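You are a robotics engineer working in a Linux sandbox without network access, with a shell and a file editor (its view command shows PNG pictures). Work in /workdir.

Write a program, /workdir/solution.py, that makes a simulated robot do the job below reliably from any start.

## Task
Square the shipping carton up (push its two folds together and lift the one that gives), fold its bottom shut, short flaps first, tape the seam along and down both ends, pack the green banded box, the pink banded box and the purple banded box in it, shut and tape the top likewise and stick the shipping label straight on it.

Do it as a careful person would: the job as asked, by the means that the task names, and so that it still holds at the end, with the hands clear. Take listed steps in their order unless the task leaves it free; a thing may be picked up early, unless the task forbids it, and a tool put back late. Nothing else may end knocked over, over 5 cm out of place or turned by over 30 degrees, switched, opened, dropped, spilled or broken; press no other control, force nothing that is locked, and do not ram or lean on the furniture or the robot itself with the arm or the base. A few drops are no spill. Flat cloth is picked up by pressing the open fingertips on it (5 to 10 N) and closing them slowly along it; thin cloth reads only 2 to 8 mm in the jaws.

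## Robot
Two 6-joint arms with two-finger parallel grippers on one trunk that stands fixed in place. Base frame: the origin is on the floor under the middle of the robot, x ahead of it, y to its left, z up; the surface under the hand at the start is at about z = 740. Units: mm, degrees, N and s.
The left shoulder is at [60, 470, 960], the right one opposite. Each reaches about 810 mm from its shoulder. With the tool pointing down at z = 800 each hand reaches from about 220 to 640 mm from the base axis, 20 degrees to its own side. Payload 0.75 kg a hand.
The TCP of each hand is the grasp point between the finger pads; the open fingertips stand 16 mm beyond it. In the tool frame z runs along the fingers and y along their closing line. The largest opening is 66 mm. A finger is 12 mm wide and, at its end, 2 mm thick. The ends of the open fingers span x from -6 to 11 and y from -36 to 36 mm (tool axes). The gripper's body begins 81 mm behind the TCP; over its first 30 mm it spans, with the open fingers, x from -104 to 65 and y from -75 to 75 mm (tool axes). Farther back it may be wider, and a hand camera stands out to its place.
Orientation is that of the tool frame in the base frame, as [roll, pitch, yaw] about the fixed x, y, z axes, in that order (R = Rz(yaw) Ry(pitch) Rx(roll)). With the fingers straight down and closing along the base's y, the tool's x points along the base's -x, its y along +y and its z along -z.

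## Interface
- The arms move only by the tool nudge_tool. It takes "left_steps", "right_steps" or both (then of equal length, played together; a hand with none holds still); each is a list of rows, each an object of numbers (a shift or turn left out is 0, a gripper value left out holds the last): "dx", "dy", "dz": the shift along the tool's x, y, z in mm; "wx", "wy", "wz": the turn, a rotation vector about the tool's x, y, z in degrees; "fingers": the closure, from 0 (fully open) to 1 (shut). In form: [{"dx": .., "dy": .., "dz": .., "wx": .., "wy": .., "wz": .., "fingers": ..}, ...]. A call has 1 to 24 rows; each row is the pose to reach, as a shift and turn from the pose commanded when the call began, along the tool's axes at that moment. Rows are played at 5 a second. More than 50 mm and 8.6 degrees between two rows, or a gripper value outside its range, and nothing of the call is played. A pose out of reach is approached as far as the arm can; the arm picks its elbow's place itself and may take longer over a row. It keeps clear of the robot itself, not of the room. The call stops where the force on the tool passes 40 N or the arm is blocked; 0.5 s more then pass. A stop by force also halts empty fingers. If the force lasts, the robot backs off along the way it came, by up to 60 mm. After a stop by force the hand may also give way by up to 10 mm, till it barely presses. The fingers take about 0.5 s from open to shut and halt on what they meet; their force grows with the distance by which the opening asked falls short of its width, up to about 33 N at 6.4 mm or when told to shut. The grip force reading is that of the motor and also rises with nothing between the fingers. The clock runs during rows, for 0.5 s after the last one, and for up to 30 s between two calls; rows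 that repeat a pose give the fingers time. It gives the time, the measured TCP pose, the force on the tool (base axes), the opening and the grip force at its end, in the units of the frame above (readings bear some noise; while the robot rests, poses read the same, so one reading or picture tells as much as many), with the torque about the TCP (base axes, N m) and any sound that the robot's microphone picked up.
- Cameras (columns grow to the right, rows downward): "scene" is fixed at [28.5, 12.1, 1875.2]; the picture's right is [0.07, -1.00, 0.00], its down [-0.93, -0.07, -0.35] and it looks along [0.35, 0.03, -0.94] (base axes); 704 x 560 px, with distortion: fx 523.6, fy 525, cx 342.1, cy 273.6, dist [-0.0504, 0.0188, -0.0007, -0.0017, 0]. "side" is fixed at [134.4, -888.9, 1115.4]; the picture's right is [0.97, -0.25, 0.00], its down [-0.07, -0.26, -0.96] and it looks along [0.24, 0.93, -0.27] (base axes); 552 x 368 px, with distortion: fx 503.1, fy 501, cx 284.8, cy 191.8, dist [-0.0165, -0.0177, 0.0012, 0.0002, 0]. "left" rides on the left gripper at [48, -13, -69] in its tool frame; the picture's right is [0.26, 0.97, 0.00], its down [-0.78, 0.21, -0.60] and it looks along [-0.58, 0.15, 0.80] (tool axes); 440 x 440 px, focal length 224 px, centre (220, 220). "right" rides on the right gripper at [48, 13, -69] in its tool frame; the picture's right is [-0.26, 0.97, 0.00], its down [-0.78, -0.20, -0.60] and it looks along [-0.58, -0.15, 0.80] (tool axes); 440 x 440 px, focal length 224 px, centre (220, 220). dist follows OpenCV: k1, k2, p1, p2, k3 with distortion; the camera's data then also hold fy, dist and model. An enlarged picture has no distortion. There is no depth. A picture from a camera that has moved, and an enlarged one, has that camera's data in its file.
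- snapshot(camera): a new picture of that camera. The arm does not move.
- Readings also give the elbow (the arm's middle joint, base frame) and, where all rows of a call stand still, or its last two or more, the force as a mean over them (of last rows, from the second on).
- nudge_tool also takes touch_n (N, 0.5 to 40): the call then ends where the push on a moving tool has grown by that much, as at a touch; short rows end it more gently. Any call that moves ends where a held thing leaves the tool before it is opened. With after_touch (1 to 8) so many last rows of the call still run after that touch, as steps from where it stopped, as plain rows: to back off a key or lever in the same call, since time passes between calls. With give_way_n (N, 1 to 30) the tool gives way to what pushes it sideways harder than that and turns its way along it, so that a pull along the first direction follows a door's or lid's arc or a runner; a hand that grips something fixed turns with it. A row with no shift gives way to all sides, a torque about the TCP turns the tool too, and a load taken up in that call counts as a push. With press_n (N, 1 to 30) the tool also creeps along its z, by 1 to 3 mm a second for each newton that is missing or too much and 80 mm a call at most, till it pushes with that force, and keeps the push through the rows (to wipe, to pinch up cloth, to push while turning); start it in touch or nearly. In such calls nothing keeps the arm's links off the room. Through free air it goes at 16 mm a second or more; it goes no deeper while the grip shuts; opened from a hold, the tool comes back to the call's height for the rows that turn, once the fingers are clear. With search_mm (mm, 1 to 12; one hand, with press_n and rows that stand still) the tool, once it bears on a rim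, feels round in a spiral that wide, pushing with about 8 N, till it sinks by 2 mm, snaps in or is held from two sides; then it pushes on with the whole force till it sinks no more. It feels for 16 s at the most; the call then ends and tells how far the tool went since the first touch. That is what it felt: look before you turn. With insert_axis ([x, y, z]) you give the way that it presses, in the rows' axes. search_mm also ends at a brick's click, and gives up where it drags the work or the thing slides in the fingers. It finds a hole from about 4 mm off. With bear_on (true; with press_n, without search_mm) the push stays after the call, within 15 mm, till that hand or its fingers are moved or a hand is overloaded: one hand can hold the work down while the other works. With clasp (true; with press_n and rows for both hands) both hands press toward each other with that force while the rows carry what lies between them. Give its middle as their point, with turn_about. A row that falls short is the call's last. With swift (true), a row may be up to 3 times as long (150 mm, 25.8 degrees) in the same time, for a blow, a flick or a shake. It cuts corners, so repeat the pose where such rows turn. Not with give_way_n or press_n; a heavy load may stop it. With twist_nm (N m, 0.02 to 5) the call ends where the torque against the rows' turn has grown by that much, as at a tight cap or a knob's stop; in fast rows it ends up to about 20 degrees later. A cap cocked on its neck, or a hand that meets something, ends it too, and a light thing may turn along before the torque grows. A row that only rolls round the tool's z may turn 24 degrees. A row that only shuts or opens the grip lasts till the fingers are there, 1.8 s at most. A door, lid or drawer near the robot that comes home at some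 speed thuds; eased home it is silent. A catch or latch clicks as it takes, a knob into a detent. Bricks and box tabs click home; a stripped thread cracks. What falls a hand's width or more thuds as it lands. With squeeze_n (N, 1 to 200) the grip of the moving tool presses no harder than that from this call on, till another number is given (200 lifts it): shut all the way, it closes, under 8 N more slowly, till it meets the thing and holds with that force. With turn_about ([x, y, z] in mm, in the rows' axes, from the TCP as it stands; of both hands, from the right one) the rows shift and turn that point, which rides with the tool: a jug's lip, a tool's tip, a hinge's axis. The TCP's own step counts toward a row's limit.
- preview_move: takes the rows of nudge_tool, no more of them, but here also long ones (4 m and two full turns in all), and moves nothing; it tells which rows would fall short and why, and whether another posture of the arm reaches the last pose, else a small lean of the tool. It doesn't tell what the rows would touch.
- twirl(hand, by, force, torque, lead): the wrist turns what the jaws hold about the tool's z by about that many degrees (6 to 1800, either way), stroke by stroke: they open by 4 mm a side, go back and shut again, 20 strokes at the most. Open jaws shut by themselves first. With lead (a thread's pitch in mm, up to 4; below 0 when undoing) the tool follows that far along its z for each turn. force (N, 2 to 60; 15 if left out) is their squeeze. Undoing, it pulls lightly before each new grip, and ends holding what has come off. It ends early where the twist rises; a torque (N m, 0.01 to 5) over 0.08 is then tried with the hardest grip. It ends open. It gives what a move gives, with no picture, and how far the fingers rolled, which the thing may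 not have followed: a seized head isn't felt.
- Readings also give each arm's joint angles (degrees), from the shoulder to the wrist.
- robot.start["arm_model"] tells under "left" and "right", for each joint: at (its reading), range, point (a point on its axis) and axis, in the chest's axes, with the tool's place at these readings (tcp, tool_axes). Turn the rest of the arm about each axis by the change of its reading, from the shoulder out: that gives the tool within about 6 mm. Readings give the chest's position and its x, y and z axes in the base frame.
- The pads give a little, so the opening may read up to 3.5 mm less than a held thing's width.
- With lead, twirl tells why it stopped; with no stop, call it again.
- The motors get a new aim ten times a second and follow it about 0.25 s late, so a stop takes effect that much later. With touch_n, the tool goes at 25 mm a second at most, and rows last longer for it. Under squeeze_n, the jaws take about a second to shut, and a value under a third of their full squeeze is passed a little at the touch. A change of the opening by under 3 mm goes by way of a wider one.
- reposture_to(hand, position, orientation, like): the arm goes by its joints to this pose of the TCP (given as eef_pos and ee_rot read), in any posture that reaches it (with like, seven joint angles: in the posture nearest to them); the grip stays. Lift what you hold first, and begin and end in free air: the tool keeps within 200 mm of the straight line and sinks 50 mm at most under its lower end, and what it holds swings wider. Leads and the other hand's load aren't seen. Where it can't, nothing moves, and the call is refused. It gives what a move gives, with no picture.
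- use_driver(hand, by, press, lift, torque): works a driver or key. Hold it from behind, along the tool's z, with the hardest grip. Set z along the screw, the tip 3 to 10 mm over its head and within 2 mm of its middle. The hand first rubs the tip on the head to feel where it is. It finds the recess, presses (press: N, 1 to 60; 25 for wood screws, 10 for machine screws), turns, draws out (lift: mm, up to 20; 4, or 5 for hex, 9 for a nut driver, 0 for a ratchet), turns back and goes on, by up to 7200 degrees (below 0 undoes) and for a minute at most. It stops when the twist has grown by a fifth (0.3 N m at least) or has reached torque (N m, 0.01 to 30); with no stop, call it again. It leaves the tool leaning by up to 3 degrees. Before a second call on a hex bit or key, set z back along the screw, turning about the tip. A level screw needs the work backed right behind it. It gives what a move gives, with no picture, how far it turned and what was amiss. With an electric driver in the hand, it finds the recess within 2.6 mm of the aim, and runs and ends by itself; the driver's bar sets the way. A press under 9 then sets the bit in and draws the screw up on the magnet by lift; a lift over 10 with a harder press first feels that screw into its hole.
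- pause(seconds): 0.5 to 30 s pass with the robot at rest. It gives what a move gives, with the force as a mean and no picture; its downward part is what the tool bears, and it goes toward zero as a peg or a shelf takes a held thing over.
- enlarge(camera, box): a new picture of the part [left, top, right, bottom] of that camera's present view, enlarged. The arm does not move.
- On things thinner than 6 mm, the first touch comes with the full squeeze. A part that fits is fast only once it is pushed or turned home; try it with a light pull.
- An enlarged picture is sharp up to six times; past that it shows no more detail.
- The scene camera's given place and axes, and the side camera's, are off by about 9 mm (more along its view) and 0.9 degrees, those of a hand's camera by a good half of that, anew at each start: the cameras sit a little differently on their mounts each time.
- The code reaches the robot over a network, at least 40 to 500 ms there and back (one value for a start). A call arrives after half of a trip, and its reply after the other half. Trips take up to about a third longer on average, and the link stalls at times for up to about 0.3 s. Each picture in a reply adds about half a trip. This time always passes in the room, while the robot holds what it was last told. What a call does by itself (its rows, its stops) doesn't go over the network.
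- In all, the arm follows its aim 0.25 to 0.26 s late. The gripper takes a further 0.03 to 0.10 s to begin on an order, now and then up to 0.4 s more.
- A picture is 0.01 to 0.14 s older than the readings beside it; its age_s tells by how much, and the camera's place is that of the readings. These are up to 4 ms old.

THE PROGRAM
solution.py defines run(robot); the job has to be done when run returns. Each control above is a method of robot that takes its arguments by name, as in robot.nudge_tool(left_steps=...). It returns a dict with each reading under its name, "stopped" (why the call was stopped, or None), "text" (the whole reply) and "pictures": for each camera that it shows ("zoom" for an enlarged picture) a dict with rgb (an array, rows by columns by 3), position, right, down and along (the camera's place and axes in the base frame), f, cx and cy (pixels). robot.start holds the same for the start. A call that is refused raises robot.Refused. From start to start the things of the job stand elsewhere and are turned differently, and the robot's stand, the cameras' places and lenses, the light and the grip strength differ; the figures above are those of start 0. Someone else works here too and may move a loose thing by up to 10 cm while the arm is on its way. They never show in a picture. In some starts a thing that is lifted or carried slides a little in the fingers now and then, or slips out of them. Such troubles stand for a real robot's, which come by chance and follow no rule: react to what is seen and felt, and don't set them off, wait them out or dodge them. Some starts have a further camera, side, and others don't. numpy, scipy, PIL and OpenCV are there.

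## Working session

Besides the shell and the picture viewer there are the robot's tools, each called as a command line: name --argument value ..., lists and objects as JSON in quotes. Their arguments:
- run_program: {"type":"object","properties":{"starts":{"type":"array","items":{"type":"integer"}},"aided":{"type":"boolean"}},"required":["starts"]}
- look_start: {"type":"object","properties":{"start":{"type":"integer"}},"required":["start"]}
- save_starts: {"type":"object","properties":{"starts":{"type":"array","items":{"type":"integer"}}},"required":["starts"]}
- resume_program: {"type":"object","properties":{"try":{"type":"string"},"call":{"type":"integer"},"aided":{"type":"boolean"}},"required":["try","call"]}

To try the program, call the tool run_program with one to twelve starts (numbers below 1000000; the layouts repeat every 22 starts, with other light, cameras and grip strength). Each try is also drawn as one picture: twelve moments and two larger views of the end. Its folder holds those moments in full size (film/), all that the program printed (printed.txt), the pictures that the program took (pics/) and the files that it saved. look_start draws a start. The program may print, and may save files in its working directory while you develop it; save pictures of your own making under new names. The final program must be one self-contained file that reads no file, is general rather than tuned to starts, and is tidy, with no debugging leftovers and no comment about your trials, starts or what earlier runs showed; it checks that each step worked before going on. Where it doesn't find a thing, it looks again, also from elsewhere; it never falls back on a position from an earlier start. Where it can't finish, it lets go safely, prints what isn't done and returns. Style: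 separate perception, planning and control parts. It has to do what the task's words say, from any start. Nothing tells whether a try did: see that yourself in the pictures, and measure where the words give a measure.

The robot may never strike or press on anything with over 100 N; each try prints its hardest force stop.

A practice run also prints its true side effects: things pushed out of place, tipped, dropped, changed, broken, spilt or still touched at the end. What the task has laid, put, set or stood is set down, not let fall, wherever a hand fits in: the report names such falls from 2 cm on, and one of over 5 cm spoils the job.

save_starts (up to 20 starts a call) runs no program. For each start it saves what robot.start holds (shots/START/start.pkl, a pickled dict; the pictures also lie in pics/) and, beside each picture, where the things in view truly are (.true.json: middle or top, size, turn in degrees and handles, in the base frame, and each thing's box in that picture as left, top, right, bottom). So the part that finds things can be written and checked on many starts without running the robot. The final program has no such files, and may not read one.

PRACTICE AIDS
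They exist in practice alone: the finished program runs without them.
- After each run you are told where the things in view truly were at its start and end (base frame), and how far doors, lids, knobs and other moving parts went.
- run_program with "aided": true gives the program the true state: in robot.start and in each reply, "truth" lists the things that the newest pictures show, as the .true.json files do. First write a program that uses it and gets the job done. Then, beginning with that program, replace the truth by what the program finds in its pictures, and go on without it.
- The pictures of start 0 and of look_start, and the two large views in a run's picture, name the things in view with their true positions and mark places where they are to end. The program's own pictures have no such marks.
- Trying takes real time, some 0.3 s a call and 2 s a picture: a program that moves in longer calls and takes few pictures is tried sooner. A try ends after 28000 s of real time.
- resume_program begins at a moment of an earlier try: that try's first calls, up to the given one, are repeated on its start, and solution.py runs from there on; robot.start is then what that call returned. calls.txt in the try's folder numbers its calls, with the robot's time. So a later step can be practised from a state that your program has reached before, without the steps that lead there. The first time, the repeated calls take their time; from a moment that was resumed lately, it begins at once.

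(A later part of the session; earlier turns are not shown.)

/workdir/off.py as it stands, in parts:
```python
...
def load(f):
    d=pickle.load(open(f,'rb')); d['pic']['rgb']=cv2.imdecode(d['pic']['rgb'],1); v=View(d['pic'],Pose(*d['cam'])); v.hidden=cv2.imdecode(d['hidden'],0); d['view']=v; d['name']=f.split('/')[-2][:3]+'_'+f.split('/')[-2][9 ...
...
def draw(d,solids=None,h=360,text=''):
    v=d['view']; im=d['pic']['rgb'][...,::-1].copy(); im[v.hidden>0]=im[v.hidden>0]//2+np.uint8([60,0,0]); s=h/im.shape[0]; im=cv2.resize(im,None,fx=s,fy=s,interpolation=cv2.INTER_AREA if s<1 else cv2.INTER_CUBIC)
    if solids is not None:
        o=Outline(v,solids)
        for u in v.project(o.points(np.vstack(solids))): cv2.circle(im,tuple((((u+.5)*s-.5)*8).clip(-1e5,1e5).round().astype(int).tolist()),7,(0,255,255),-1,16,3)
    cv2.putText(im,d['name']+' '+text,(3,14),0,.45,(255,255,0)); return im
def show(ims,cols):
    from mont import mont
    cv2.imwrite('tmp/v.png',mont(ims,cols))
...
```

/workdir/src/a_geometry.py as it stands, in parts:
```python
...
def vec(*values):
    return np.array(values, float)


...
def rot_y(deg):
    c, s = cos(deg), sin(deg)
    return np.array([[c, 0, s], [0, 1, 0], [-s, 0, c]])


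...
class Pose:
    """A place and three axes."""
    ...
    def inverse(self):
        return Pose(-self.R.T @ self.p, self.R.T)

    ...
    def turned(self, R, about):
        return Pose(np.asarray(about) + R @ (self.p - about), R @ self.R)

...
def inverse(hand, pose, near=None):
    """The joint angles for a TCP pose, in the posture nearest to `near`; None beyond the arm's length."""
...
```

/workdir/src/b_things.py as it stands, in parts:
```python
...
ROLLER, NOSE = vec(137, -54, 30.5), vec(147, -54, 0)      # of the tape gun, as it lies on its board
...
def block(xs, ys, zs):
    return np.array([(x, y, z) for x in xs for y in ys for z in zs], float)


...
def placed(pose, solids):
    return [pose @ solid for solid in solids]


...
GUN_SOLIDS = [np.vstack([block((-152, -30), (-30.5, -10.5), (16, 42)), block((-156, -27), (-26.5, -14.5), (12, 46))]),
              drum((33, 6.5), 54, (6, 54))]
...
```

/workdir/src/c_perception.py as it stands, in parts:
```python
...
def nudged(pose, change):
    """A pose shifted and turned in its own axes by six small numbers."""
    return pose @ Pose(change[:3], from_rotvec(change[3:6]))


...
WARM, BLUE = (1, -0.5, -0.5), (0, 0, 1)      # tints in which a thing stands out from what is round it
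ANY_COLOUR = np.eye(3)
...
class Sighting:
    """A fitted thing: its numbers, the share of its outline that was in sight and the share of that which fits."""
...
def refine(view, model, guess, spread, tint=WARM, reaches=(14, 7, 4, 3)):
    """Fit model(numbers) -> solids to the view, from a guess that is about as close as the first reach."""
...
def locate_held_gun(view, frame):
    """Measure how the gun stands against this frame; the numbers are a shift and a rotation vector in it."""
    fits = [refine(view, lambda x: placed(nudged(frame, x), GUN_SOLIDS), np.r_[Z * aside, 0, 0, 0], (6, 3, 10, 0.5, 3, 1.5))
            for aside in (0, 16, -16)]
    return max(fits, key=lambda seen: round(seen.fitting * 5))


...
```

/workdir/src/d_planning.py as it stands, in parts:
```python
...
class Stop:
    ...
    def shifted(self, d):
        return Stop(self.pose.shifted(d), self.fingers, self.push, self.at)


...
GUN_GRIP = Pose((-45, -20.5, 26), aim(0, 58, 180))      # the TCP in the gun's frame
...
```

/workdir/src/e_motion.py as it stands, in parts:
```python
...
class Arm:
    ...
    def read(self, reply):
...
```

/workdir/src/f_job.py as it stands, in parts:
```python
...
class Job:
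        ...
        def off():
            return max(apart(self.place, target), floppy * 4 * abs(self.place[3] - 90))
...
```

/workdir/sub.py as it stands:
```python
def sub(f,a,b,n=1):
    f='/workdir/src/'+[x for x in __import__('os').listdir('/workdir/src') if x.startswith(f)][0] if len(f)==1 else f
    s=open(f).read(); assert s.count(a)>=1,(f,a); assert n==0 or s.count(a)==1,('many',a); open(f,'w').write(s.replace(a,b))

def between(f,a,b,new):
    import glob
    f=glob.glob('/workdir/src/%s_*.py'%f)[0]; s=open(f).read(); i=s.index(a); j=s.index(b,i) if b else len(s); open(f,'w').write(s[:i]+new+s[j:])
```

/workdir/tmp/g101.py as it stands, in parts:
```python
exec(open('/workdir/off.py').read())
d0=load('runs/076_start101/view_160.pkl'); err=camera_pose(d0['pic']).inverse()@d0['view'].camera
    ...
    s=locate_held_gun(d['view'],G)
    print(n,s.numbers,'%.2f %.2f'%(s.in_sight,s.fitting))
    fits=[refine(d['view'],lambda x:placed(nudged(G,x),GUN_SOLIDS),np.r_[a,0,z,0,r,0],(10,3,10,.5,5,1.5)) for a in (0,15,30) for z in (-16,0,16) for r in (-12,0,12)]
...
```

View /workdir/tmp/v.png

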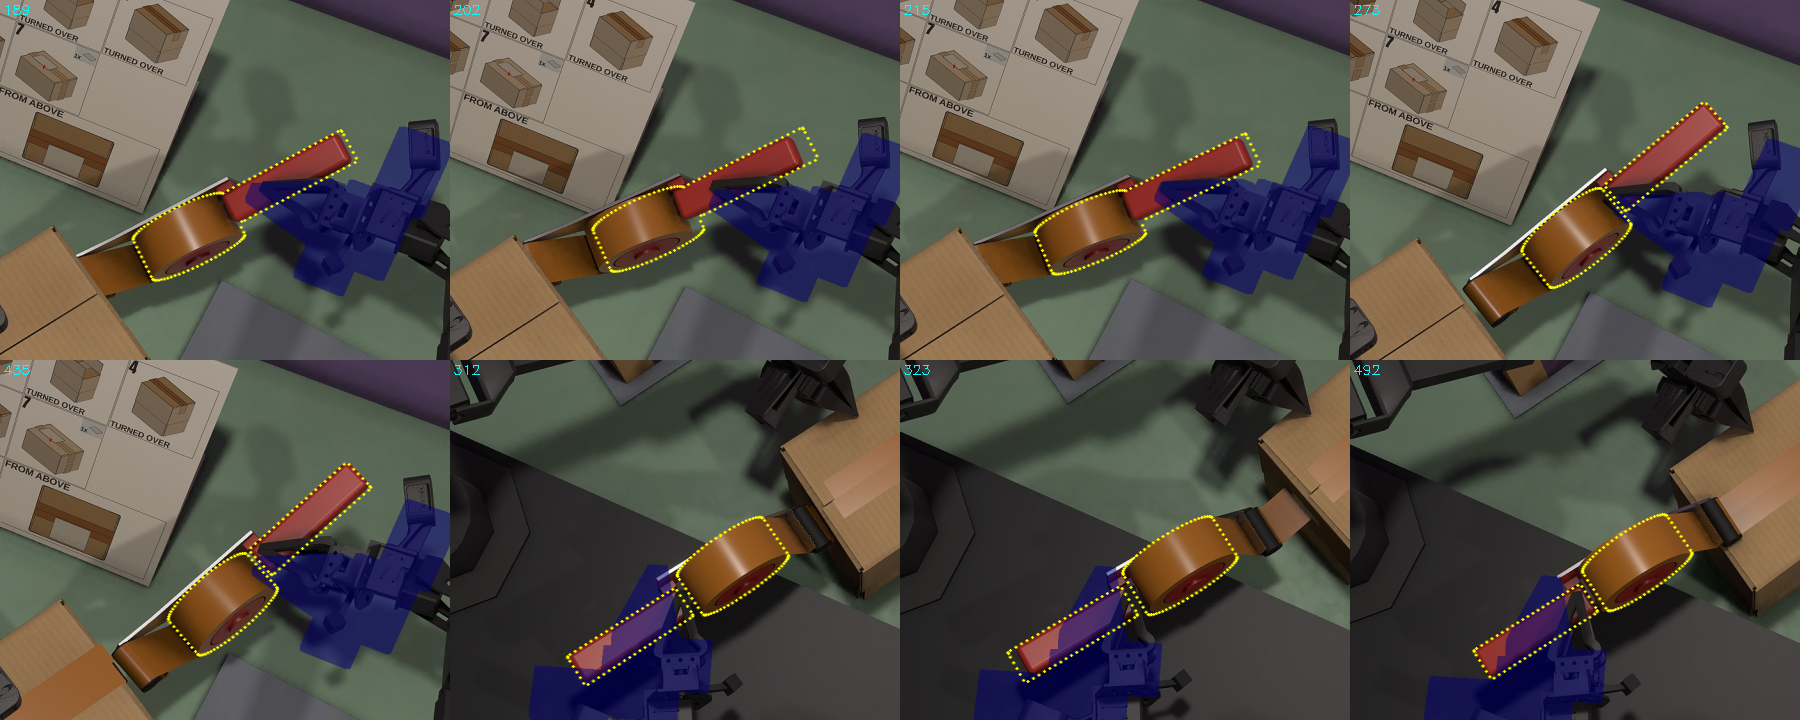

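```bash
cd /workdir && cp -r src old/src_075 && cat > tmp/ed1.py <<'EOF'
from sub import sub, between
sub('src/c_perception.py','''    fits = [refine(view, lambda x: placed(nudged(frame, x), GUN_SOLIDS), np.r_[Z * aside, 0, 0, 0], (6, 3, 10, 0.5, 3, 1.5))
            for aside in (0, 16, -16)]
    return max(fits, key=lambda seen: round(seen.fitting * 5))
''','''    def fit(guess):
        return refine(view, lambda x: placed(nudged(frame, x), GUN_SOLIDS), guess, (8, 3, 10, 0.5, 4, 1.5))
    slides = sorted(block((0, 16, 32, -16), (0, 16, -16), (0, 10, -10)), key=np.linalg.norm)
    fits = [fit((along, 0, aside, 0, turn, 0)) for along, aside, turn in slides]
    return fit(next(seen for seen in fits if seen.fitting >= max(seen.fitting for seen in fits) - 0.06).numbers)
''')
EOF
cat sub.py; PYTHONPATH=. python3 tmp/ed1.py; cat > tmp/gtest.py <<'EOF'
exec(open('/workdir/off.py').read())
rng=np.random.default_rng(0)
def old(view,frame):
    fits = [refine(view, lambda x: placed(nudged(frame, x), GUN_SOLIDS), np.r_[Z * aside, 0, 0, 0], (6, 3, 10, 0.5, 3, 1.5)) for aside in (0, 16, -16)]
    return max(fits, key=lambda seen: round(seen.fitting * 5))
for f in sorted(glob.glob(sys.argv[1])):
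    g=pickle.load(open(f,'rb'))
    if not g[0].startswith('air') or g[0]=='air0': continue
    d=load(f.replace('gun_','view_')); G=Pose(g[1],g[2]); v=d['view']
    t=time.time(); s=locate_held_gun(v,G); t=time.time()-t; o=old(v,G)
    true=nudged(G,s.numbers)
    a,z,r=rng.uniform(-5,32),rng.uniform(-6,6),rng.uniform(-14,14)
    G2=G@(Pose().turned(rot_y(r),GUN_GRIP.p).shifted(vec(a,0,z))).inverse()
    s2=locate_held_gun(v,G2); e=(true.inverse()@(nudged(G2,s2.numbers)@ROLLER))-ROLLER
    print(d['name'],g[0],'new',s.numbers[[0,2,4]],'%.2f %.2f'%(s.in_sight,s.fitting),'old',o.numbers[[0,2,4]],'%.2f'%o.fitting,'| slid %.0f %.0f %.0f'%(a,z,r),'err',e,'%.2f'%s2.fitting,'t%.1f'%t)
EOF
(OMP_NUM_THREADS=1 python3 tmp/gtest.py 'runs/073*/gun_*.pkl' > tmp/a.txt &  OMP_NUM_THREADS=1 python3 tmp/gtest.py 'runs/074*/gun_*.pkl' > tmp/b.txt; wait); cat tmp/a.txt tmp/b.txt | sed 's/  */ /g'
```

```text
def sub(f,a,b,n=1):
    f='/workdir/src/'+[x for x in __import__('os').listdir('/workdir/src') if x.startswith(f)][0] if len(f)==1 else f
    s=open(f).read(); assert s.count(a)>=1,(f,a); assert n==0 or s.count(a)==1,('many',a); open(f,'w').write(s.replace(a,b))

def between(f,a,b,new):
    import glob
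    f=glob.glob('/workdir/src/%s_*.py'%f)[0]; s=open(f).read(); i=s.index(a); j=s.index(b,i) if b else len(s); open(f,'w').write(s[:i]+new+s[j:])
073_59#159 air-1 new [-1.5 -0.2 -1. ] 0.83 0.86 old [-1.4 -0.2 -1. ] 0.85 | slid 19 -3 -13 err [ 0.2 0.2 -0.1] 0.86 t3.0
073_59#202 air1 new [-2.3 -1.4 -0.7] 0.83 0.86 old [-1.7 -1.4 -0.7] 0.86 | slid -4 4 12 err [0.1 0.4 0. ] 0.85 t2.6
073_59#421 air-1 new [-1.4 -1. -0.8] 0.83 0.89 old [-1.6 -1. -0.8] 0.88 | slid 17 3 1 err [-0.4 0.3 0.1] 0.88 t2.7
073_59#464 air1 new [-1.7 -0.1 -0.7] 0.82 0.86 old [-1.1 -0.1 -0.6] 0.85 | slid 30 4 -14 err [-0.4 -1. -0.3] 0.85 t2.6
073_66#198 air-1 new [-4.4 8.6 0.5] 0.76 0.93 old [-4.2 8.5 0.5] 0.93 | slid 27 -6 6 err [-0.1 0.1 0.1] 0.92 t2.5
073_66#244 air1 new [-2.2 -4.3 -0.1] 0.81 0.84 old [-2. -4.4 -0.1] 0.83 | slid 1 4 1 err [ 0. 0. -0.] 0.84 t2.9
073_66#467 air-1 new [4. 6. 4.] 0.84 0.89 old [4. 5.7 3.6] 0.84 | slid 6 -1 -13 err [ 0.1 0.2 -0.1] 0.88 t3.1
073_66#513 air1 new [5.1 5.2 2.8] 0.85 0.87 old [4.9 5.1 2.8] 0.87 | slid -0 2 4 err [0.1 0.1 0. ] 0.87 t2.5
073_80#158 air-1 new [-3.9 -1.2 4.5] 0.80 0.79 old [-1.5 -0.6 4.1] 0.71 | slid 18 -1 14 err [ 0.1 0.3 -0.2] 0.78 t2.6
073_80#205 air1 new [-0.4 14.6 -0.5] 0.82 0.86 old [-0.3 14.5 -0.5] 0.84 | slid 31 2 4 err [-0.1 -0.1 -0. ] 0.86 t2.8
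073_80#461 air-1 new [-1.8 -2.3 5.9] 0.86 0.91 old [-1.6 -2.7 5.3] 0.93 | slid 20 -1 -10 err [ 0.1 -0.1 -0.1] 0.91 t2.6
073_80#505 air1 new [-1.1 19.7 1.4] 0.84 0.88 old [-1. 19.7 1.4] 0.88 | slid 22 0 -5 err [-0. 0.2 0. ] 0.88 t2.2
073_81#156 air-1 new [-2.3 0. -0.5] 0.81 0.79 old [-2.2 0. -0.5] 0.80 | slid 13 5 12 err [-0.1 -0.4 -0.1] 0.80 t2.9
073_81#199 air1 new [-2.6 2.3 -0. ] 0.81 0.90 old [-2.5 2.3 -0. ] 0.90 | slid 8 1 -5 err [-0.1 0.1 0. ] 0.90 t2.7
073_81#421 air-1 new [-2.1 0.6 -0.4] 0.81 0.85 old [-1.8 0.6 -0.4] 0.84 | slid 17 -2 -3 err [ 0.2 0.2 -0.1] 0.85 t2.5
073_81#464 air1 new [-3.1 2.7 -0.8] 0.82 0.88 old [-3. 2.7 -0.8] 0.89 | slid 28 -3 3 err [-0. 0.4 0. ] 0.88 t2.5
073_82#150 air-1 new [ 0.4 6.8 -2.2] 0.77 0.56 old [ 0.1 7.1 -1.8] 0.54 | slid -2 4 8 err [0.2 0.5 0.6] 0.55 t2.6
073_82#196 air1 new [-1.7 -4.5 -0.4] 0.75 0.74 old [-1.3 -4.6 -0.4] 0.74 | slid 4 5 -12 err [-0.7 0.6 -0.1] 0.75 t2.5
073_82#413 air-1 new [ 3.3 -0.2 5.3] 0.72 0.54 old [4.7 5.7 2.4] 0.40 | slid 7 -4 -1 err [-0.1 -0.2 -0.1] 0.54 t2.5
073_82#534 air-1 new [-1.6 3.7 -0.6] 0.76 0.79 old [-1.4 3.7 -0.7] 0.72 | slid 24 -3 -13 err [-7.1 -0. -0.4] 0.76 t2.4
073_82#581 air1 new [-0.6 -1.4 -0.9] 0.75 0.89 old [-0.4 -1.5 -0.8] 0.89 | slid 10 -4 -11 err [-0.4 0.3 -0.3] 0.89 t2.4
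073_83#159 air-1 new [-2. 3.8 -1.4] 0.83 0.87 old [-1.5 3.8 -1.4] 0.89 | slid 16 -2 5 err [-0.2 -0.4 -0. ] 0.88 t2.3
073_83#203 air1 new [ 0.5 -2.9 -0.8] 0.81 0.88 old [ 0.3 -2.8 -0.8] 0.88 | slid 2 5 -4 err [-0.3 -0.1 -0.1] 0.88 t2.5
073_83#435 air-1 new [-1.8 2.8 -0.4] 0.83 0.95 old [-1.7 2.8 -0.5] 0.93 | slid -1 2 12 err [ 0.1 -0.2 0.1] 0.94 t2.4
073_83#478 air1 new [ 0.1 0.7 -2.6] 0.83 0.90 old [ 0.1 0.6 -2.5] 0.88 | slid 11 5 -0 err [-0. 0.3 -0.1] 0.90 t2.4
073_84#180 air-1 new [ 0.7 5.4 -0.9] 0.86 0.87 old [ 0.4 4.6 -0.5] 0.73 | slid 11 1 14 err [-0.5 -1. 0.5] 0.83 t2.4
073_84#223 air1 new [-0.6 -3.7 -0.5] 0.83 0.89 old [-0.7 -3.7 -0.5] 0.90 | slid 30 -0 7 err [0.1 0.5 0. ] 0.90 t2.6
073_84#454 air-1 new [-0.1 4.5 -1.1] 0.87 0.74 old [-0.1 4.4 -1.1] 0.74 | slid 13 0 8 err [-0.2 -0.5 -0. ] 0.73 t2.3
073_84#559 air-1 new [-0.8 2.7 1.2] 0.85 0.70 old [-0.7 2.7 1.1] 0.70 | slid 10 3 6 err [-0.2 -0.3 0. ] 0.68 t2.4
073_84#603 air1 new [-0.3 2.4 -2.9] 0.83 0.85 old [-0.4 2.3 -2.7] 0.84 | slid 29 -5 6 err [0. 0.6 0. ] 0.86 t2.4
073_85#157 air-1 new [-0.5 0.8 0.3] 0.82 0.63 old [-0.5 0.8 0.3] 0.64 | slid 29 6 -14 err [-0.2 -0.2 0. ] 0.64 t2.4
073_85#200 air1 new [-2.4 2. -0.1] 0.77 0.61 old [0.3 2.1 0.7] 0.52 | slid 27 6 13 err [-0.1 0.6 -0.3] 0.64 t2.4
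073_85#416 air-1 new [-2.6 1.1 0. ] 0.83 0.69 old [-2.3 1.1 0. ] 0.68 | slid 1 6 11 err [-0.1 0.1 0.1] 0.69 t2.4
073_85#459 air1 new [-4.2 2.5 -0.9] 0.75 0.82 old [-2.6 2. -0.6] 0.72 | slid 25 -0 -7 err [-0.2 -0.7 -0.2] 0.80 t2.4
074_80#157 air-1 new [-0.7 0.3 3.6] 0.83 0.87 old [-0.6 0.3 3.5] 0.86 | slid 19 -3 -13 err [-0.1 -0.2 0.1] 0.87 t2.7
074_80#201 air1 new [ 1.3 2.3 -0.7] 0.85 0.86 old [ 1.2 2.3 -0.7] 0.86 | slid -4 4 12 err [0.2 0.2 0. ] 0.86 t2.5
074_80#423 air-1 new [-1.4 -0.7 4.5] 0.85 0.83 old [-1.2 -1.1 4. ] 0.89 | slid 17 3 1 err [-0.2 -0. -0.1] 0.85 t2.8
074_80#468 air1 new [ 0.2 3.9 -1.7] 0.83 0.89 old [ 0.1 3.9 -1.7] 0.89 | slid 30 4 -14 err [-0.1 -0.2 -0. ] 0.89 t2.5
074_82#148 air-1 new [ 0. 8.8 -2.5] 0.77 0.53 old [-0.5 8.9 -1.9] 0.52 | slid 27 -6 6 err [0.3 1.2 0.6] 0.51 t2.7
074_82#192 air1 new [-3.5 5.5 -0.5] 0.75 0.70 old [-2.1 5.3 -0.5] 0.69 | slid 1 4 1 err [-0.1 0.1 0. ] 0.70 t2.5
074_82#416 air-1 new [-1.4 5.3 0.4] 0.71 0.55 old [-1.2 5.1 0.4] 0.53 | slid 6 -1 -13 err [-0.1 -0.3 -0.6] 0.49 t2.5
074_82#459 air1 new [-1.1 4.4 -0.5] 0.75 0.87 old [-0.8 4.3 -0.4] 0.81 | slid -0 2 4 err [ 0.2 -0.1 0.1] 0.88 t2.6
074_84#158 air-1 new [-0.3 4.3 -0.2] 0.86 0.68 old [ 0.4 5.7 -0.9] 0.78 | slid 18 -1 14 err [-1.9 0.5 0.3] 0.67 t2.5
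074_84#202 air1 new [-1.3 -3. -0.8] 0.81 0.88 old [-1.2 -3.1 -0.7] 0.86 | slid 31 2 4 err [ 0.1 0.5 -0. ] 0.88 t2.6
074_84#447 air-1 new [-0.4 3. 0.6] 0.82 0.67 old [-0.5 3. 0.5] 0.67 | slid 20 -1 -10 err [-0.6 -0.9 -0. ] 0.66 t2.6
074_84#492 air1 new [ 3.8 -2.7 0.3] 0.83 0.86 old [ 3.4 -2.6 0.3] 0.86 | slid 22 0 -5 err [-0.2 -0. -0.2] 0.88 t2.8
074_86#170 air-1 new [-3.3 1.7 -0.2] 0.82 0.94 old [-3.2 1.7 -0.2] 0.94 | slid 13 5 12 err [-0.3 -0.7 -0. ] 0.94 t2.5
074_86#214 air1 new [-1.8 4.1 -0.4] 0.78 0.87 old [-1.8 4.1 -0.3] 0.86 | slid 8 1 -5 err [-0.1 0.1 -0.1] 0.87 t2.5
074_86#437 air-1 new [-4.8 1.3 0.6] 0.82 0.96 old [-4.3 1.5 0.5] 0.98 | slid 17 -2 -3 err [-0.1 0.2 -0.4] 0.96 t2.6
074_86#480 air1 new [-1.8 5.6 -2.2] 0.80 0.94 old [-1.7 5.5 -2.1] 0.90 | slid 28 -3 3 err [-0. 0.4 -0. ] 0.92 t2.6
074_87#159 air-1 new [-3. -0.3 -1.3] 0.80 0.91 old [-2.8 -0.3 -1.3] 0.93 | slid -2 4 8 err [ 0. -0.1 0. ] 0.91 t2.7
074_87#206 air1 new [-4.6 2.9 -0.5] 0.80 0.90 old [-3.9 2.9 -0.5] 0.90 | slid 4 5 -12 err [-0. 0.7 -0.2] 0.90 t2.5
074_87#436 air-1 new [-2.2 0.2 -0.5] 0.82 0.94 old [-1.3 0.2 -0.5] 0.93 | slid 7 -4 -1 err [ 0.1 -0. 0. ] 0.94 t3.2
074_87#481 air1 new [-4.3 2.6 -1.7] 0.79 0.91 old [-3.6 2.5 -1.6] 0.93 | slid 24 -3 -13 err [-0.4 1. -0.1] 0.90 t2.8
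074_88#166 air-1 new [-1. 5.6 -0.5] 0.78 0.84 old [-1. 5.7 -0.5] 0.83 | slid 10 -4 -11 err [-0.3 -0.4 -0.1] 0.86 t2.8
074_88#211 air1 new [-1.4 -0.3 -1.1] 0.80 0.74 old [-0.9 -0.3 -1. ] 0.72 | slid 16 -2 5 err [-0.7 -0.7 -0.5] 0.79 t2.4
074_88#436 air-1 new [-3.2 4.9 0.5] 0.79 0.76 old [-3.2 4.9 0.5] 0.75 | slid 2 5 -4 err [-0. -0.2 -0. ] 0.77 t2.6
074_88#481 air1 new [-3.7 -1. -1.1] 0.82 0.75 old [-3.2 -1. -1.1] 0.79 | slid -1 2 12 err [ 0.3 0.2 -0.1] 0.77 t2.5
074_89#157 air-1 new [-2.6 -0.2 0.1] 0.81 0.72 old [-2.6 -0.1 0.1] 0.72 | slid 11 5 -0 err [ 0. -0. -0.] 0.73 t2.5
074_89#202 air1 new [-0.8 2.8 -0.8] 0.79 0.83 old [-0.4 2.7 -0.8] 0.81 | slid 11 1 14 err [-0.3 -0.1 -0.1] 0.82 t2.5
074_89#457 air-1 new [-2.7 -0.2 0.2] 0.88 0.65 old [-2.5 -0.4 0.3] 0.71 | slid 30 -0 7 err [-0.1 -0.4 0. ] 0.65 t2.8
074_89#501 air1 new [-1.1 2.6 -1.1] 0.81 0.85 old [-0.9 2.5 -1.1] 0.88 | slid 13 0 8 err [-0. -0.1 -0.1] 0.87 t2.6
074_90#173 air-1 new [-2.1 1.3 -0. ] 0.81 0.58 old [-2. 1.2 -0. ] 0.59 | slid 10 3 6 err [ 1.1 -0.2 8.8] 0.61 t2.4
074_90#218 air1 new [-2.4 2. -0.5] 0.77 0.59 old [-2. 2. -0.4] 0.60 | slid 29 -5 6 err [ 0.4 0.5 -1.5] 0.56 t2.4
074_90#442 air-1 new [-2.1 -2.7 6.5] 0.83 0.64 old [-0.2 2.3 3.3] 0.58 | slid 29 6 -14 err [-0.3 -0.3 -0.1] 0.63 t2.4
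074_90#488 air1 new [-0.2 -0.4 0.1] 0.78 0.56 old [-0.2 -0.4 0.1] 0.56 | slid 27 6 13 err [-17.9 0.7 5.3] 0.59 t2.4
```

```bash
cd /workdir && cat > tmp/gtest2.py <<'EOF'
exec(open('/workdir/off.py').read())
ims=[]
for f in sorted(glob.glob('runs/074*/gun_*.pkl')+glob.glob('runs/073_start8[25]/gun_*.pkl')):
    g=pickle.load(open(f,'rb'))
    if not g[0].startswith('air') or g[0]=='air0': continue
    d=load(f.replace('gun_','view_')); G=Pose(g[1],g[2]); v=d['view']
    if not d['name'][4:6] in('82','85','90','84','89'): continue
    s=locate_held_gun(v,G)
    row=[]
    for tint in (WARM,ANY_COLOUR,(1,0,-1),(1,-1,0)):
        a=refine(v,lambda x: placed(nudged(G, x), GUN_SOLIDS), s.numbers, (8, 3, 10, 0.5, 4, 1.5),tint,(7,4,3))
        row.append('%s %.2f'%(a.numbers[[0,2,4]],a.fitting))
    print(d['name'],g[0],*row)
    if s.fitting<0.62: ims.append(draw(d,placed(nudged(G,s.numbers),GUN_SOLIDS)))
show(ims[:8],4)
EOF
OMP_NUM_THREADS=1 python3 tmp/gtest2.py | sed 's/  */ /g'
```

```text
073_82#150 air-1 [ 0.6 6.9 -2.3] 0.54 [ 0.8 6.4 -2.3] 0.62 [ 0.7 6.9 -2.3] 0.57 [ 0.6 6.8 -2.3] 0.54
073_82#196 air1 [-1.8 -4.5 -0.4] 0.75 [-1.5 -5.3 -0.6] 0.77 [-1.6 -4.4 -0.3] 0.74 [-1.8 -4.5 -0.5] 0.76
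073_82#413 air-1 [ 3.3 -0.1 5.3] 0.54 [ 4.4 -0.5 4.4] 0.72 [ 3.1 -0.2 5.3] 0.60 [3.5 0.1 5.2] 0.59
073_82#534 air-1 [-1.5 3.6 -0.6] 0.86 [-1.1 2.5 -0.6] 0.96 [-1.7 3.8 -0.7] 0.85 [-1.7 3.3 -0.5] 0.87
073_82#581 air1 [-0.6 -1.4 -0.9] 0.89 [-0.6 -2. -0.9] 0.84 [-1. -1.3 -0.9] 0.89 [-0.7 -1.5 -1. ] 0.90
073_85#157 air-1 [-0.6 0.8 0.3] 0.61 [-1. 1. -0.2] 0.90 [-0.5 0.8 0.3] 0.62 [-0.5 1. 0.2] 0.58
073_85#200 air1 [-2.8 2.4 0.6] 0.58 [-1.5 2. -0.1] 0.75 [-2.9 2.4 0.6] 0.59 [-2.3 2. -0.1] 0.67
073_85#416 air-1 [-2.5 1.1 0. ] 0.69 [-2.7 1.2 -0.5] 0.73 [-3. 1. 0.] 0.67 [-2.3 1.3 -0.1] 0.69
073_85#459 air1 [-4. 3.1 -1.3] 0.89 [ 0.5 2.3 -1.2] 0.89 [-4.1 3.2 -1.2] 0.89 [-2. 2.6 -1.5] 0.89
074_82#148 air-1 [ 0.4 9. -2.5] 0.55 [ 0.7 8.7 -2.7] 0.60 [ 0.3 8.9 -2.5] 0.57 [ 0.4 9. -2.5] 0.51
074_82#192 air1 [-3.8 5.6 -0.5] 0.70 [-2.7 4.6 -0.7] 0.76 [-3.7 5.5 -0.5] 0.69 [-3.5 5.6 -0.7] 0.71
074_82#416 air-1 [-1.5 5.3 0.4] 0.56 [-0.9 2.3 1. ] 0.89 [-1.7 5.4 0.3] 0.64 [-1.3 5.4 0.3] 0.55
074_82#459 air1 [-1.2 4.5 -0.6] 0.88 [-1.1 3.9 -0.6] 0.72 [-1.1 4.4 -0.4] 0.85 [-1.1 4.4 -0.8] 0.88
074_84#158 air-1 [-0.5 4.3 -0.2] 0.72 [-1.3 4.4 -0.7] 0.94 [-0.5 4.3 -0.2] 0.69 [-0. 4.7 -0.4] 0.69
074_84#202 air1 [-1.2 -3. -0.8] 0.88 [-1.7 -3.6 -0.8] 0.91 [-1.2 -3. -0.7] 0.86 [-1.4 -3. -0.9] 0.89
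074_84#447 air-1 [-0.4 3. 0.5] 0.66 [-0.3 3.1 0. ] 0.85 [-0.7 3. 0.6] 0.67 [-0.5 3.1 0.5] 0.66
074_84#492 air1 [ 3.9 -2.6 0.2] 0.90 [ 3.1 -3.2 0.2] 0.88 [ 2.1 -2.4 0.2] 0.88 [ 3.8 -2.7 0.1] 0.92
074_89#157 air-1 [-2.6 -0.2 0.1] 0.73 [-0.9 -0.7 0.1] 0.82 [-2.5 -0.1 0.1] 0.69 [ 0.1 -0.3 0. ] 0.73
074_89#202 air1 [-0.9 2.8 -0.7] 0.83 [-2.4 0.6 0.1] 0.70 [ 0.2 2.7 -0.7] 0.84 [-1.2 2.9 -0.8] 0.70
074_89#457 air-1 [-2.7 -0.2 0.2] 0.66 [-2.1 -0.8 0.2] 0.81 [-2.6 -0.2 0.3] 0.65 [-2.3 -0.2 0.2] 0.70
074_89#501 air1 [-1. 2.5 -1.1] 0.87 [-1.3 0.6 -0.3] 0.69 [-1. 2.7 -1.1] 0.84 [-1.1 2.8 -1.2] 0.85
074_90#173 air-1 [-2.1 1.3 -0. ] 0.58 [-0.5 1.4 -0.5] 0.89 [-2.1 1.2 0. ] 0.58 [-0.7 1.4 -0.1] 0.57
074_90#218 air1 [-2.4 2. -0.5] 0.59 [-2.1 2.3 -0.5] 0.77 [-2.2 2.1 0.4] 0.57 [-2.4 2.3 -0.7] 0.73
074_90#442 air-1 [-2.2 -2.7 6.6] 0.65 [-2.4 -2.5 6. ] 0.91 [-2.2 -2.7 6.6] 0.65 [-2.1 -2.5 6.5] 0.65
074_90#488 air1 [-0.1 -0.4 0.1] 0.57 [-0.4 -0.9 -0.4] 0.77 [-0.1 -0.5 0.2] 0.56 [ 0.1 -0.7 -0.6] 0.63
```

View /workdir/tmp/v.png

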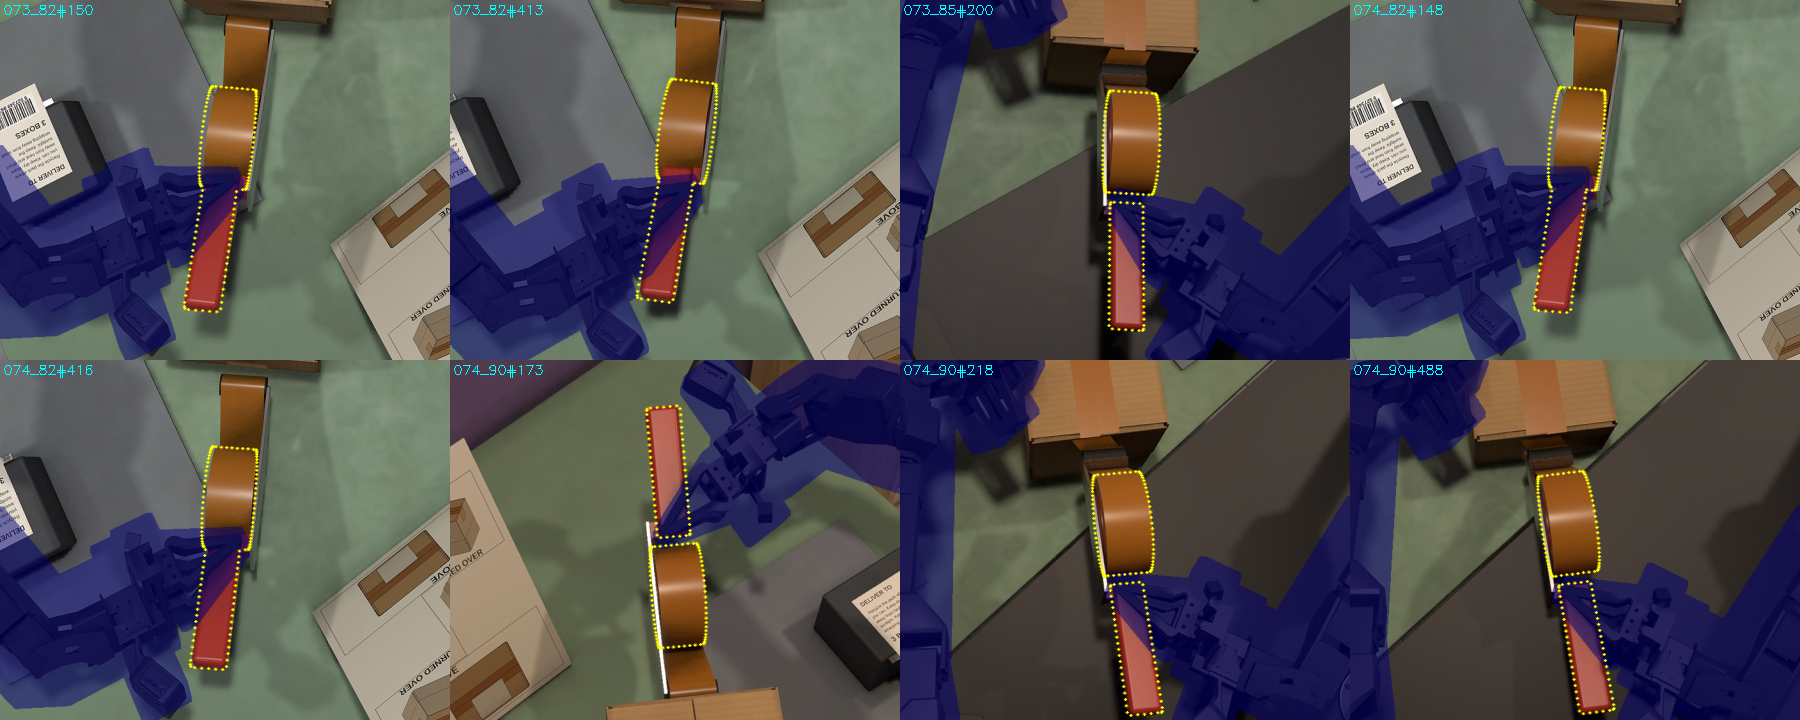

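```bash
cd /workdir && cat > tmp/ed1.py <<'EOF'
from sub import sub, between
between('c','def locate_held_gun','def locate_packed_box','''def locate_held_gun(view, frame):
    """Measure how the gun stands against this frame; the numbers are a shift and a rotation vector in it."""
    def model(numbers):
        return placed(nudged(frame, numbers), GUN_SOLIDS)

    def fit(guess):
        warm = refine(view, model, guess, spread, WARM, (14, 7, 4))
        fine = refine(view, model, warm.numbers, spread, ANY_COLOUR, (3,))
        return Sighting(fine.numbers, fine.in_sight, (warm.fitting + fine.fitting) / 2)
    spread, slides = (8, 3, 10, 0.5, 4, 1.5), block((0, 16, 32, -16), (0, 16, -16), (0, 10, -10))
    fits = [fit((along, 0, aside, 0, turn, 0)) for along, aside, turn in sorted(slides, key=np.linalg.norm)]
    best = max(seen.fitting for seen in fits)
    return fit(next(seen.numbers for seen in fits if seen.fitting > best - 0.04))


''')
EOF
PYTHONPATH=. python3 tmp/ed1.py; cat > tmp/gtest.py <<'EOF'
exec(open('/workdir/off.py').read())
rng=np.random.default_rng(1)
for f in sorted(glob.glob(sys.argv[1])):
    g=pickle.load(open(f,'rb'))
    if not g[0].startswith('air') or g[0]=='air0': continue
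    d=load(f.replace('gun_','view_')); G=Pose(g[1],g[2]); v=d['view']
    t=time.time(); s=locate_held_gun(v,G); t=time.time()-t
    true=nudged(G,s.numbers); E=[]
    for k in range(3):
        a,z,r=rng.uniform(-5,32),rng.uniform(-6,6),rng.uniform(-14,14)
        G2=G@(Pose().turned(rot_y(r),GUN_GRIP.p).shifted(vec(a,0,z))).inverse()
        s2=locate_held_gun(v,G2); e=(true.inverse()@(nudged(G2,s2.numbers)@ROLLER))-ROLLER; E.append('%.0f,%.0f'%(e[0],e[2]))
    print(d['name'],g[0],s.numbers[[0,2,4]],'%.2f'%(s.fitting),*E,'t%.1f'%t)
EOF
(OMP_NUM_THREADS=1 python3 tmp/gtest.py 'runs/07[34]_start8[25]/gun_*.pkl' > tmp/a.txt &  OMP_NUM_THREADS=1 python3 tmp/gtest.py 'runs/074_start[89][049]/gun_*.pkl' > tmp/b.txt; wait); cat tmp/a.txt tmp/b.txt | sed 's/  */ /g'; OMP_NUM_THREADS=1 python3 tmp/g101.py | grep -v "^   "
```

```text
073_82#150 air-1 [ 0.6 6.4 -2.1] 0.59 -0,0 -0,0 -0,-0 t2.7
073_82#196 air1 [-1.7 -5.2 -0.6] 0.75 0,0 0,-0 -1,1 t2.5
073_82#413 air-1 [ 4. -0.4 4.4] 0.63 0,0 0,0 -0,-0 t2.7
073_82#534 air-1 [-1.1 2.6 -0.6] 0.91 0,-0 -0,0 0,-0 t2.6
073_82#581 air1 [-0.9 -2. -1. ] 0.88 0,-0 0,0 -0,0 t2.6
073_85#157 air-1 [-0.7 1. -0.2] 0.81 -0,-0 -0,-0 -0,-0 t2.6
073_85#200 air1 [-1.3 2. -0.1] 0.71 0,-0 -0,-0 -0,-0 t2.6
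073_85#416 air-1 [-1.8 1.9 -0.7] 0.94 0,0 -0,-0 -0,-1 t2.6
073_85#459 air1 [-1.2 2.2 -1.3] 0.90 -0,-0 0,0 -1,-0 t2.5
074_82#148 air-1 [ 0.4 8.3 -2.3] 0.56 -0,0 -0,-0 0,0 t2.4
074_82#192 air1 [-2.5 4.6 -0.7] 0.75 -0,0 0,0 0,-0 t2.5
074_82#416 air-1 [-0.9 2.3 1. ] 0.58 -0,1 -0,1 -0,0 t2.4
074_82#459 air1 [-1.1 4.2 -0.8] 0.87 -0,-0 -0,0 -0,0 t2.5
074_80#157 air-1 [-1.3 -0.1 3.5] 0.86 0,-0 0,-0 -0,0 t2.8
074_80#201 air1 [ 1. 1.8 -0.7] 0.83 0,-0 -0,-0 -0,-0 t2.6
074_80#423 air-1 [-2.1 -0.8 4.4] 0.90 0,-0 0,-0 0,-0 t2.7
074_80#468 air1 [-0.1 3.4 -1.7] 0.81 0,0 0,-0 0,0 t2.7
074_84#158 air-1 [-1.1 4.8 -0.8] 0.96 -0,0 -1,-0 -1,-0 t2.6
074_84#202 air1 [-1.6 -3.6 -0.9] 0.88 0,0 0,0 0,0 t2.6
074_84#447 air-1 [-0.3 3.1 0.1] 0.79 -0,-0 -0,0 -0,0 t2.6
074_84#492 air1 [ 3.4 -3.1 0.2] 0.89 -0,0 0,-0 -0,-0 t2.7
074_89#157 air-1 [-1.9 -0.7 0.1] 0.76 -0,0 0,0 0,0 t2.5
074_89#202 air1 [-1. 2.4 -0.7] 0.76 0,-0 0,-0 -0,-0 t2.5
074_89#457 air-1 [-2.1 -0.8 0.2] 0.74 -0,-0 0,-0 -0,-0 t2.6
074_89#501 air1 [-0.7 2.4 -1.2] 0.76 0,0 0,0 -0,-0 t2.6
074_90#173 air-1 [ 0.3 4. -1.9] 0.59 -0,0 -0,-6 -0,-1 t2.6
074_90#218 air1 [-1.8 2.5 -0.6] 0.70 -0,-0 -0,-0 -0,-0 t2.5
074_90#442 air-1 [-2. -2.5 6.1] 0.80 0,0 -0,-0 -0,0 t2.6
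074_90#488 air1 [-0.1 -0.9 -0.4] 0.74 -0,0 0,-0 0,-0 t2.5
189 [ 17.8  -0.1 -21.6   0.1   8.2  -0.1] 0.90 0.75
202 [ 20.4  -0.6 -38.9   0.1  11.3  -0.5] 0.91 0.65
215 [ 21.8  -0.5 -28.6   0.3  11.2  -0.2] 0.90 0.70
273 [  1.    0.8 -26.2  -0.6  -4.   -0.4] 0.88 0.79
435 [ -3.8  -0.3 -17.    0.2  -6.5  -0.4] 0.85 0.78
312 [ 2.9 -0.7 26.1 -0.3  3.7  0.7] 0.75 0.78
323 [ 7.2 -0.1 22.  -0.2  2.   0.4] 0.77 0.64
492 [20.2  0.4 18.3 -0.4  3.5  0.7] 0.81 0.63
```

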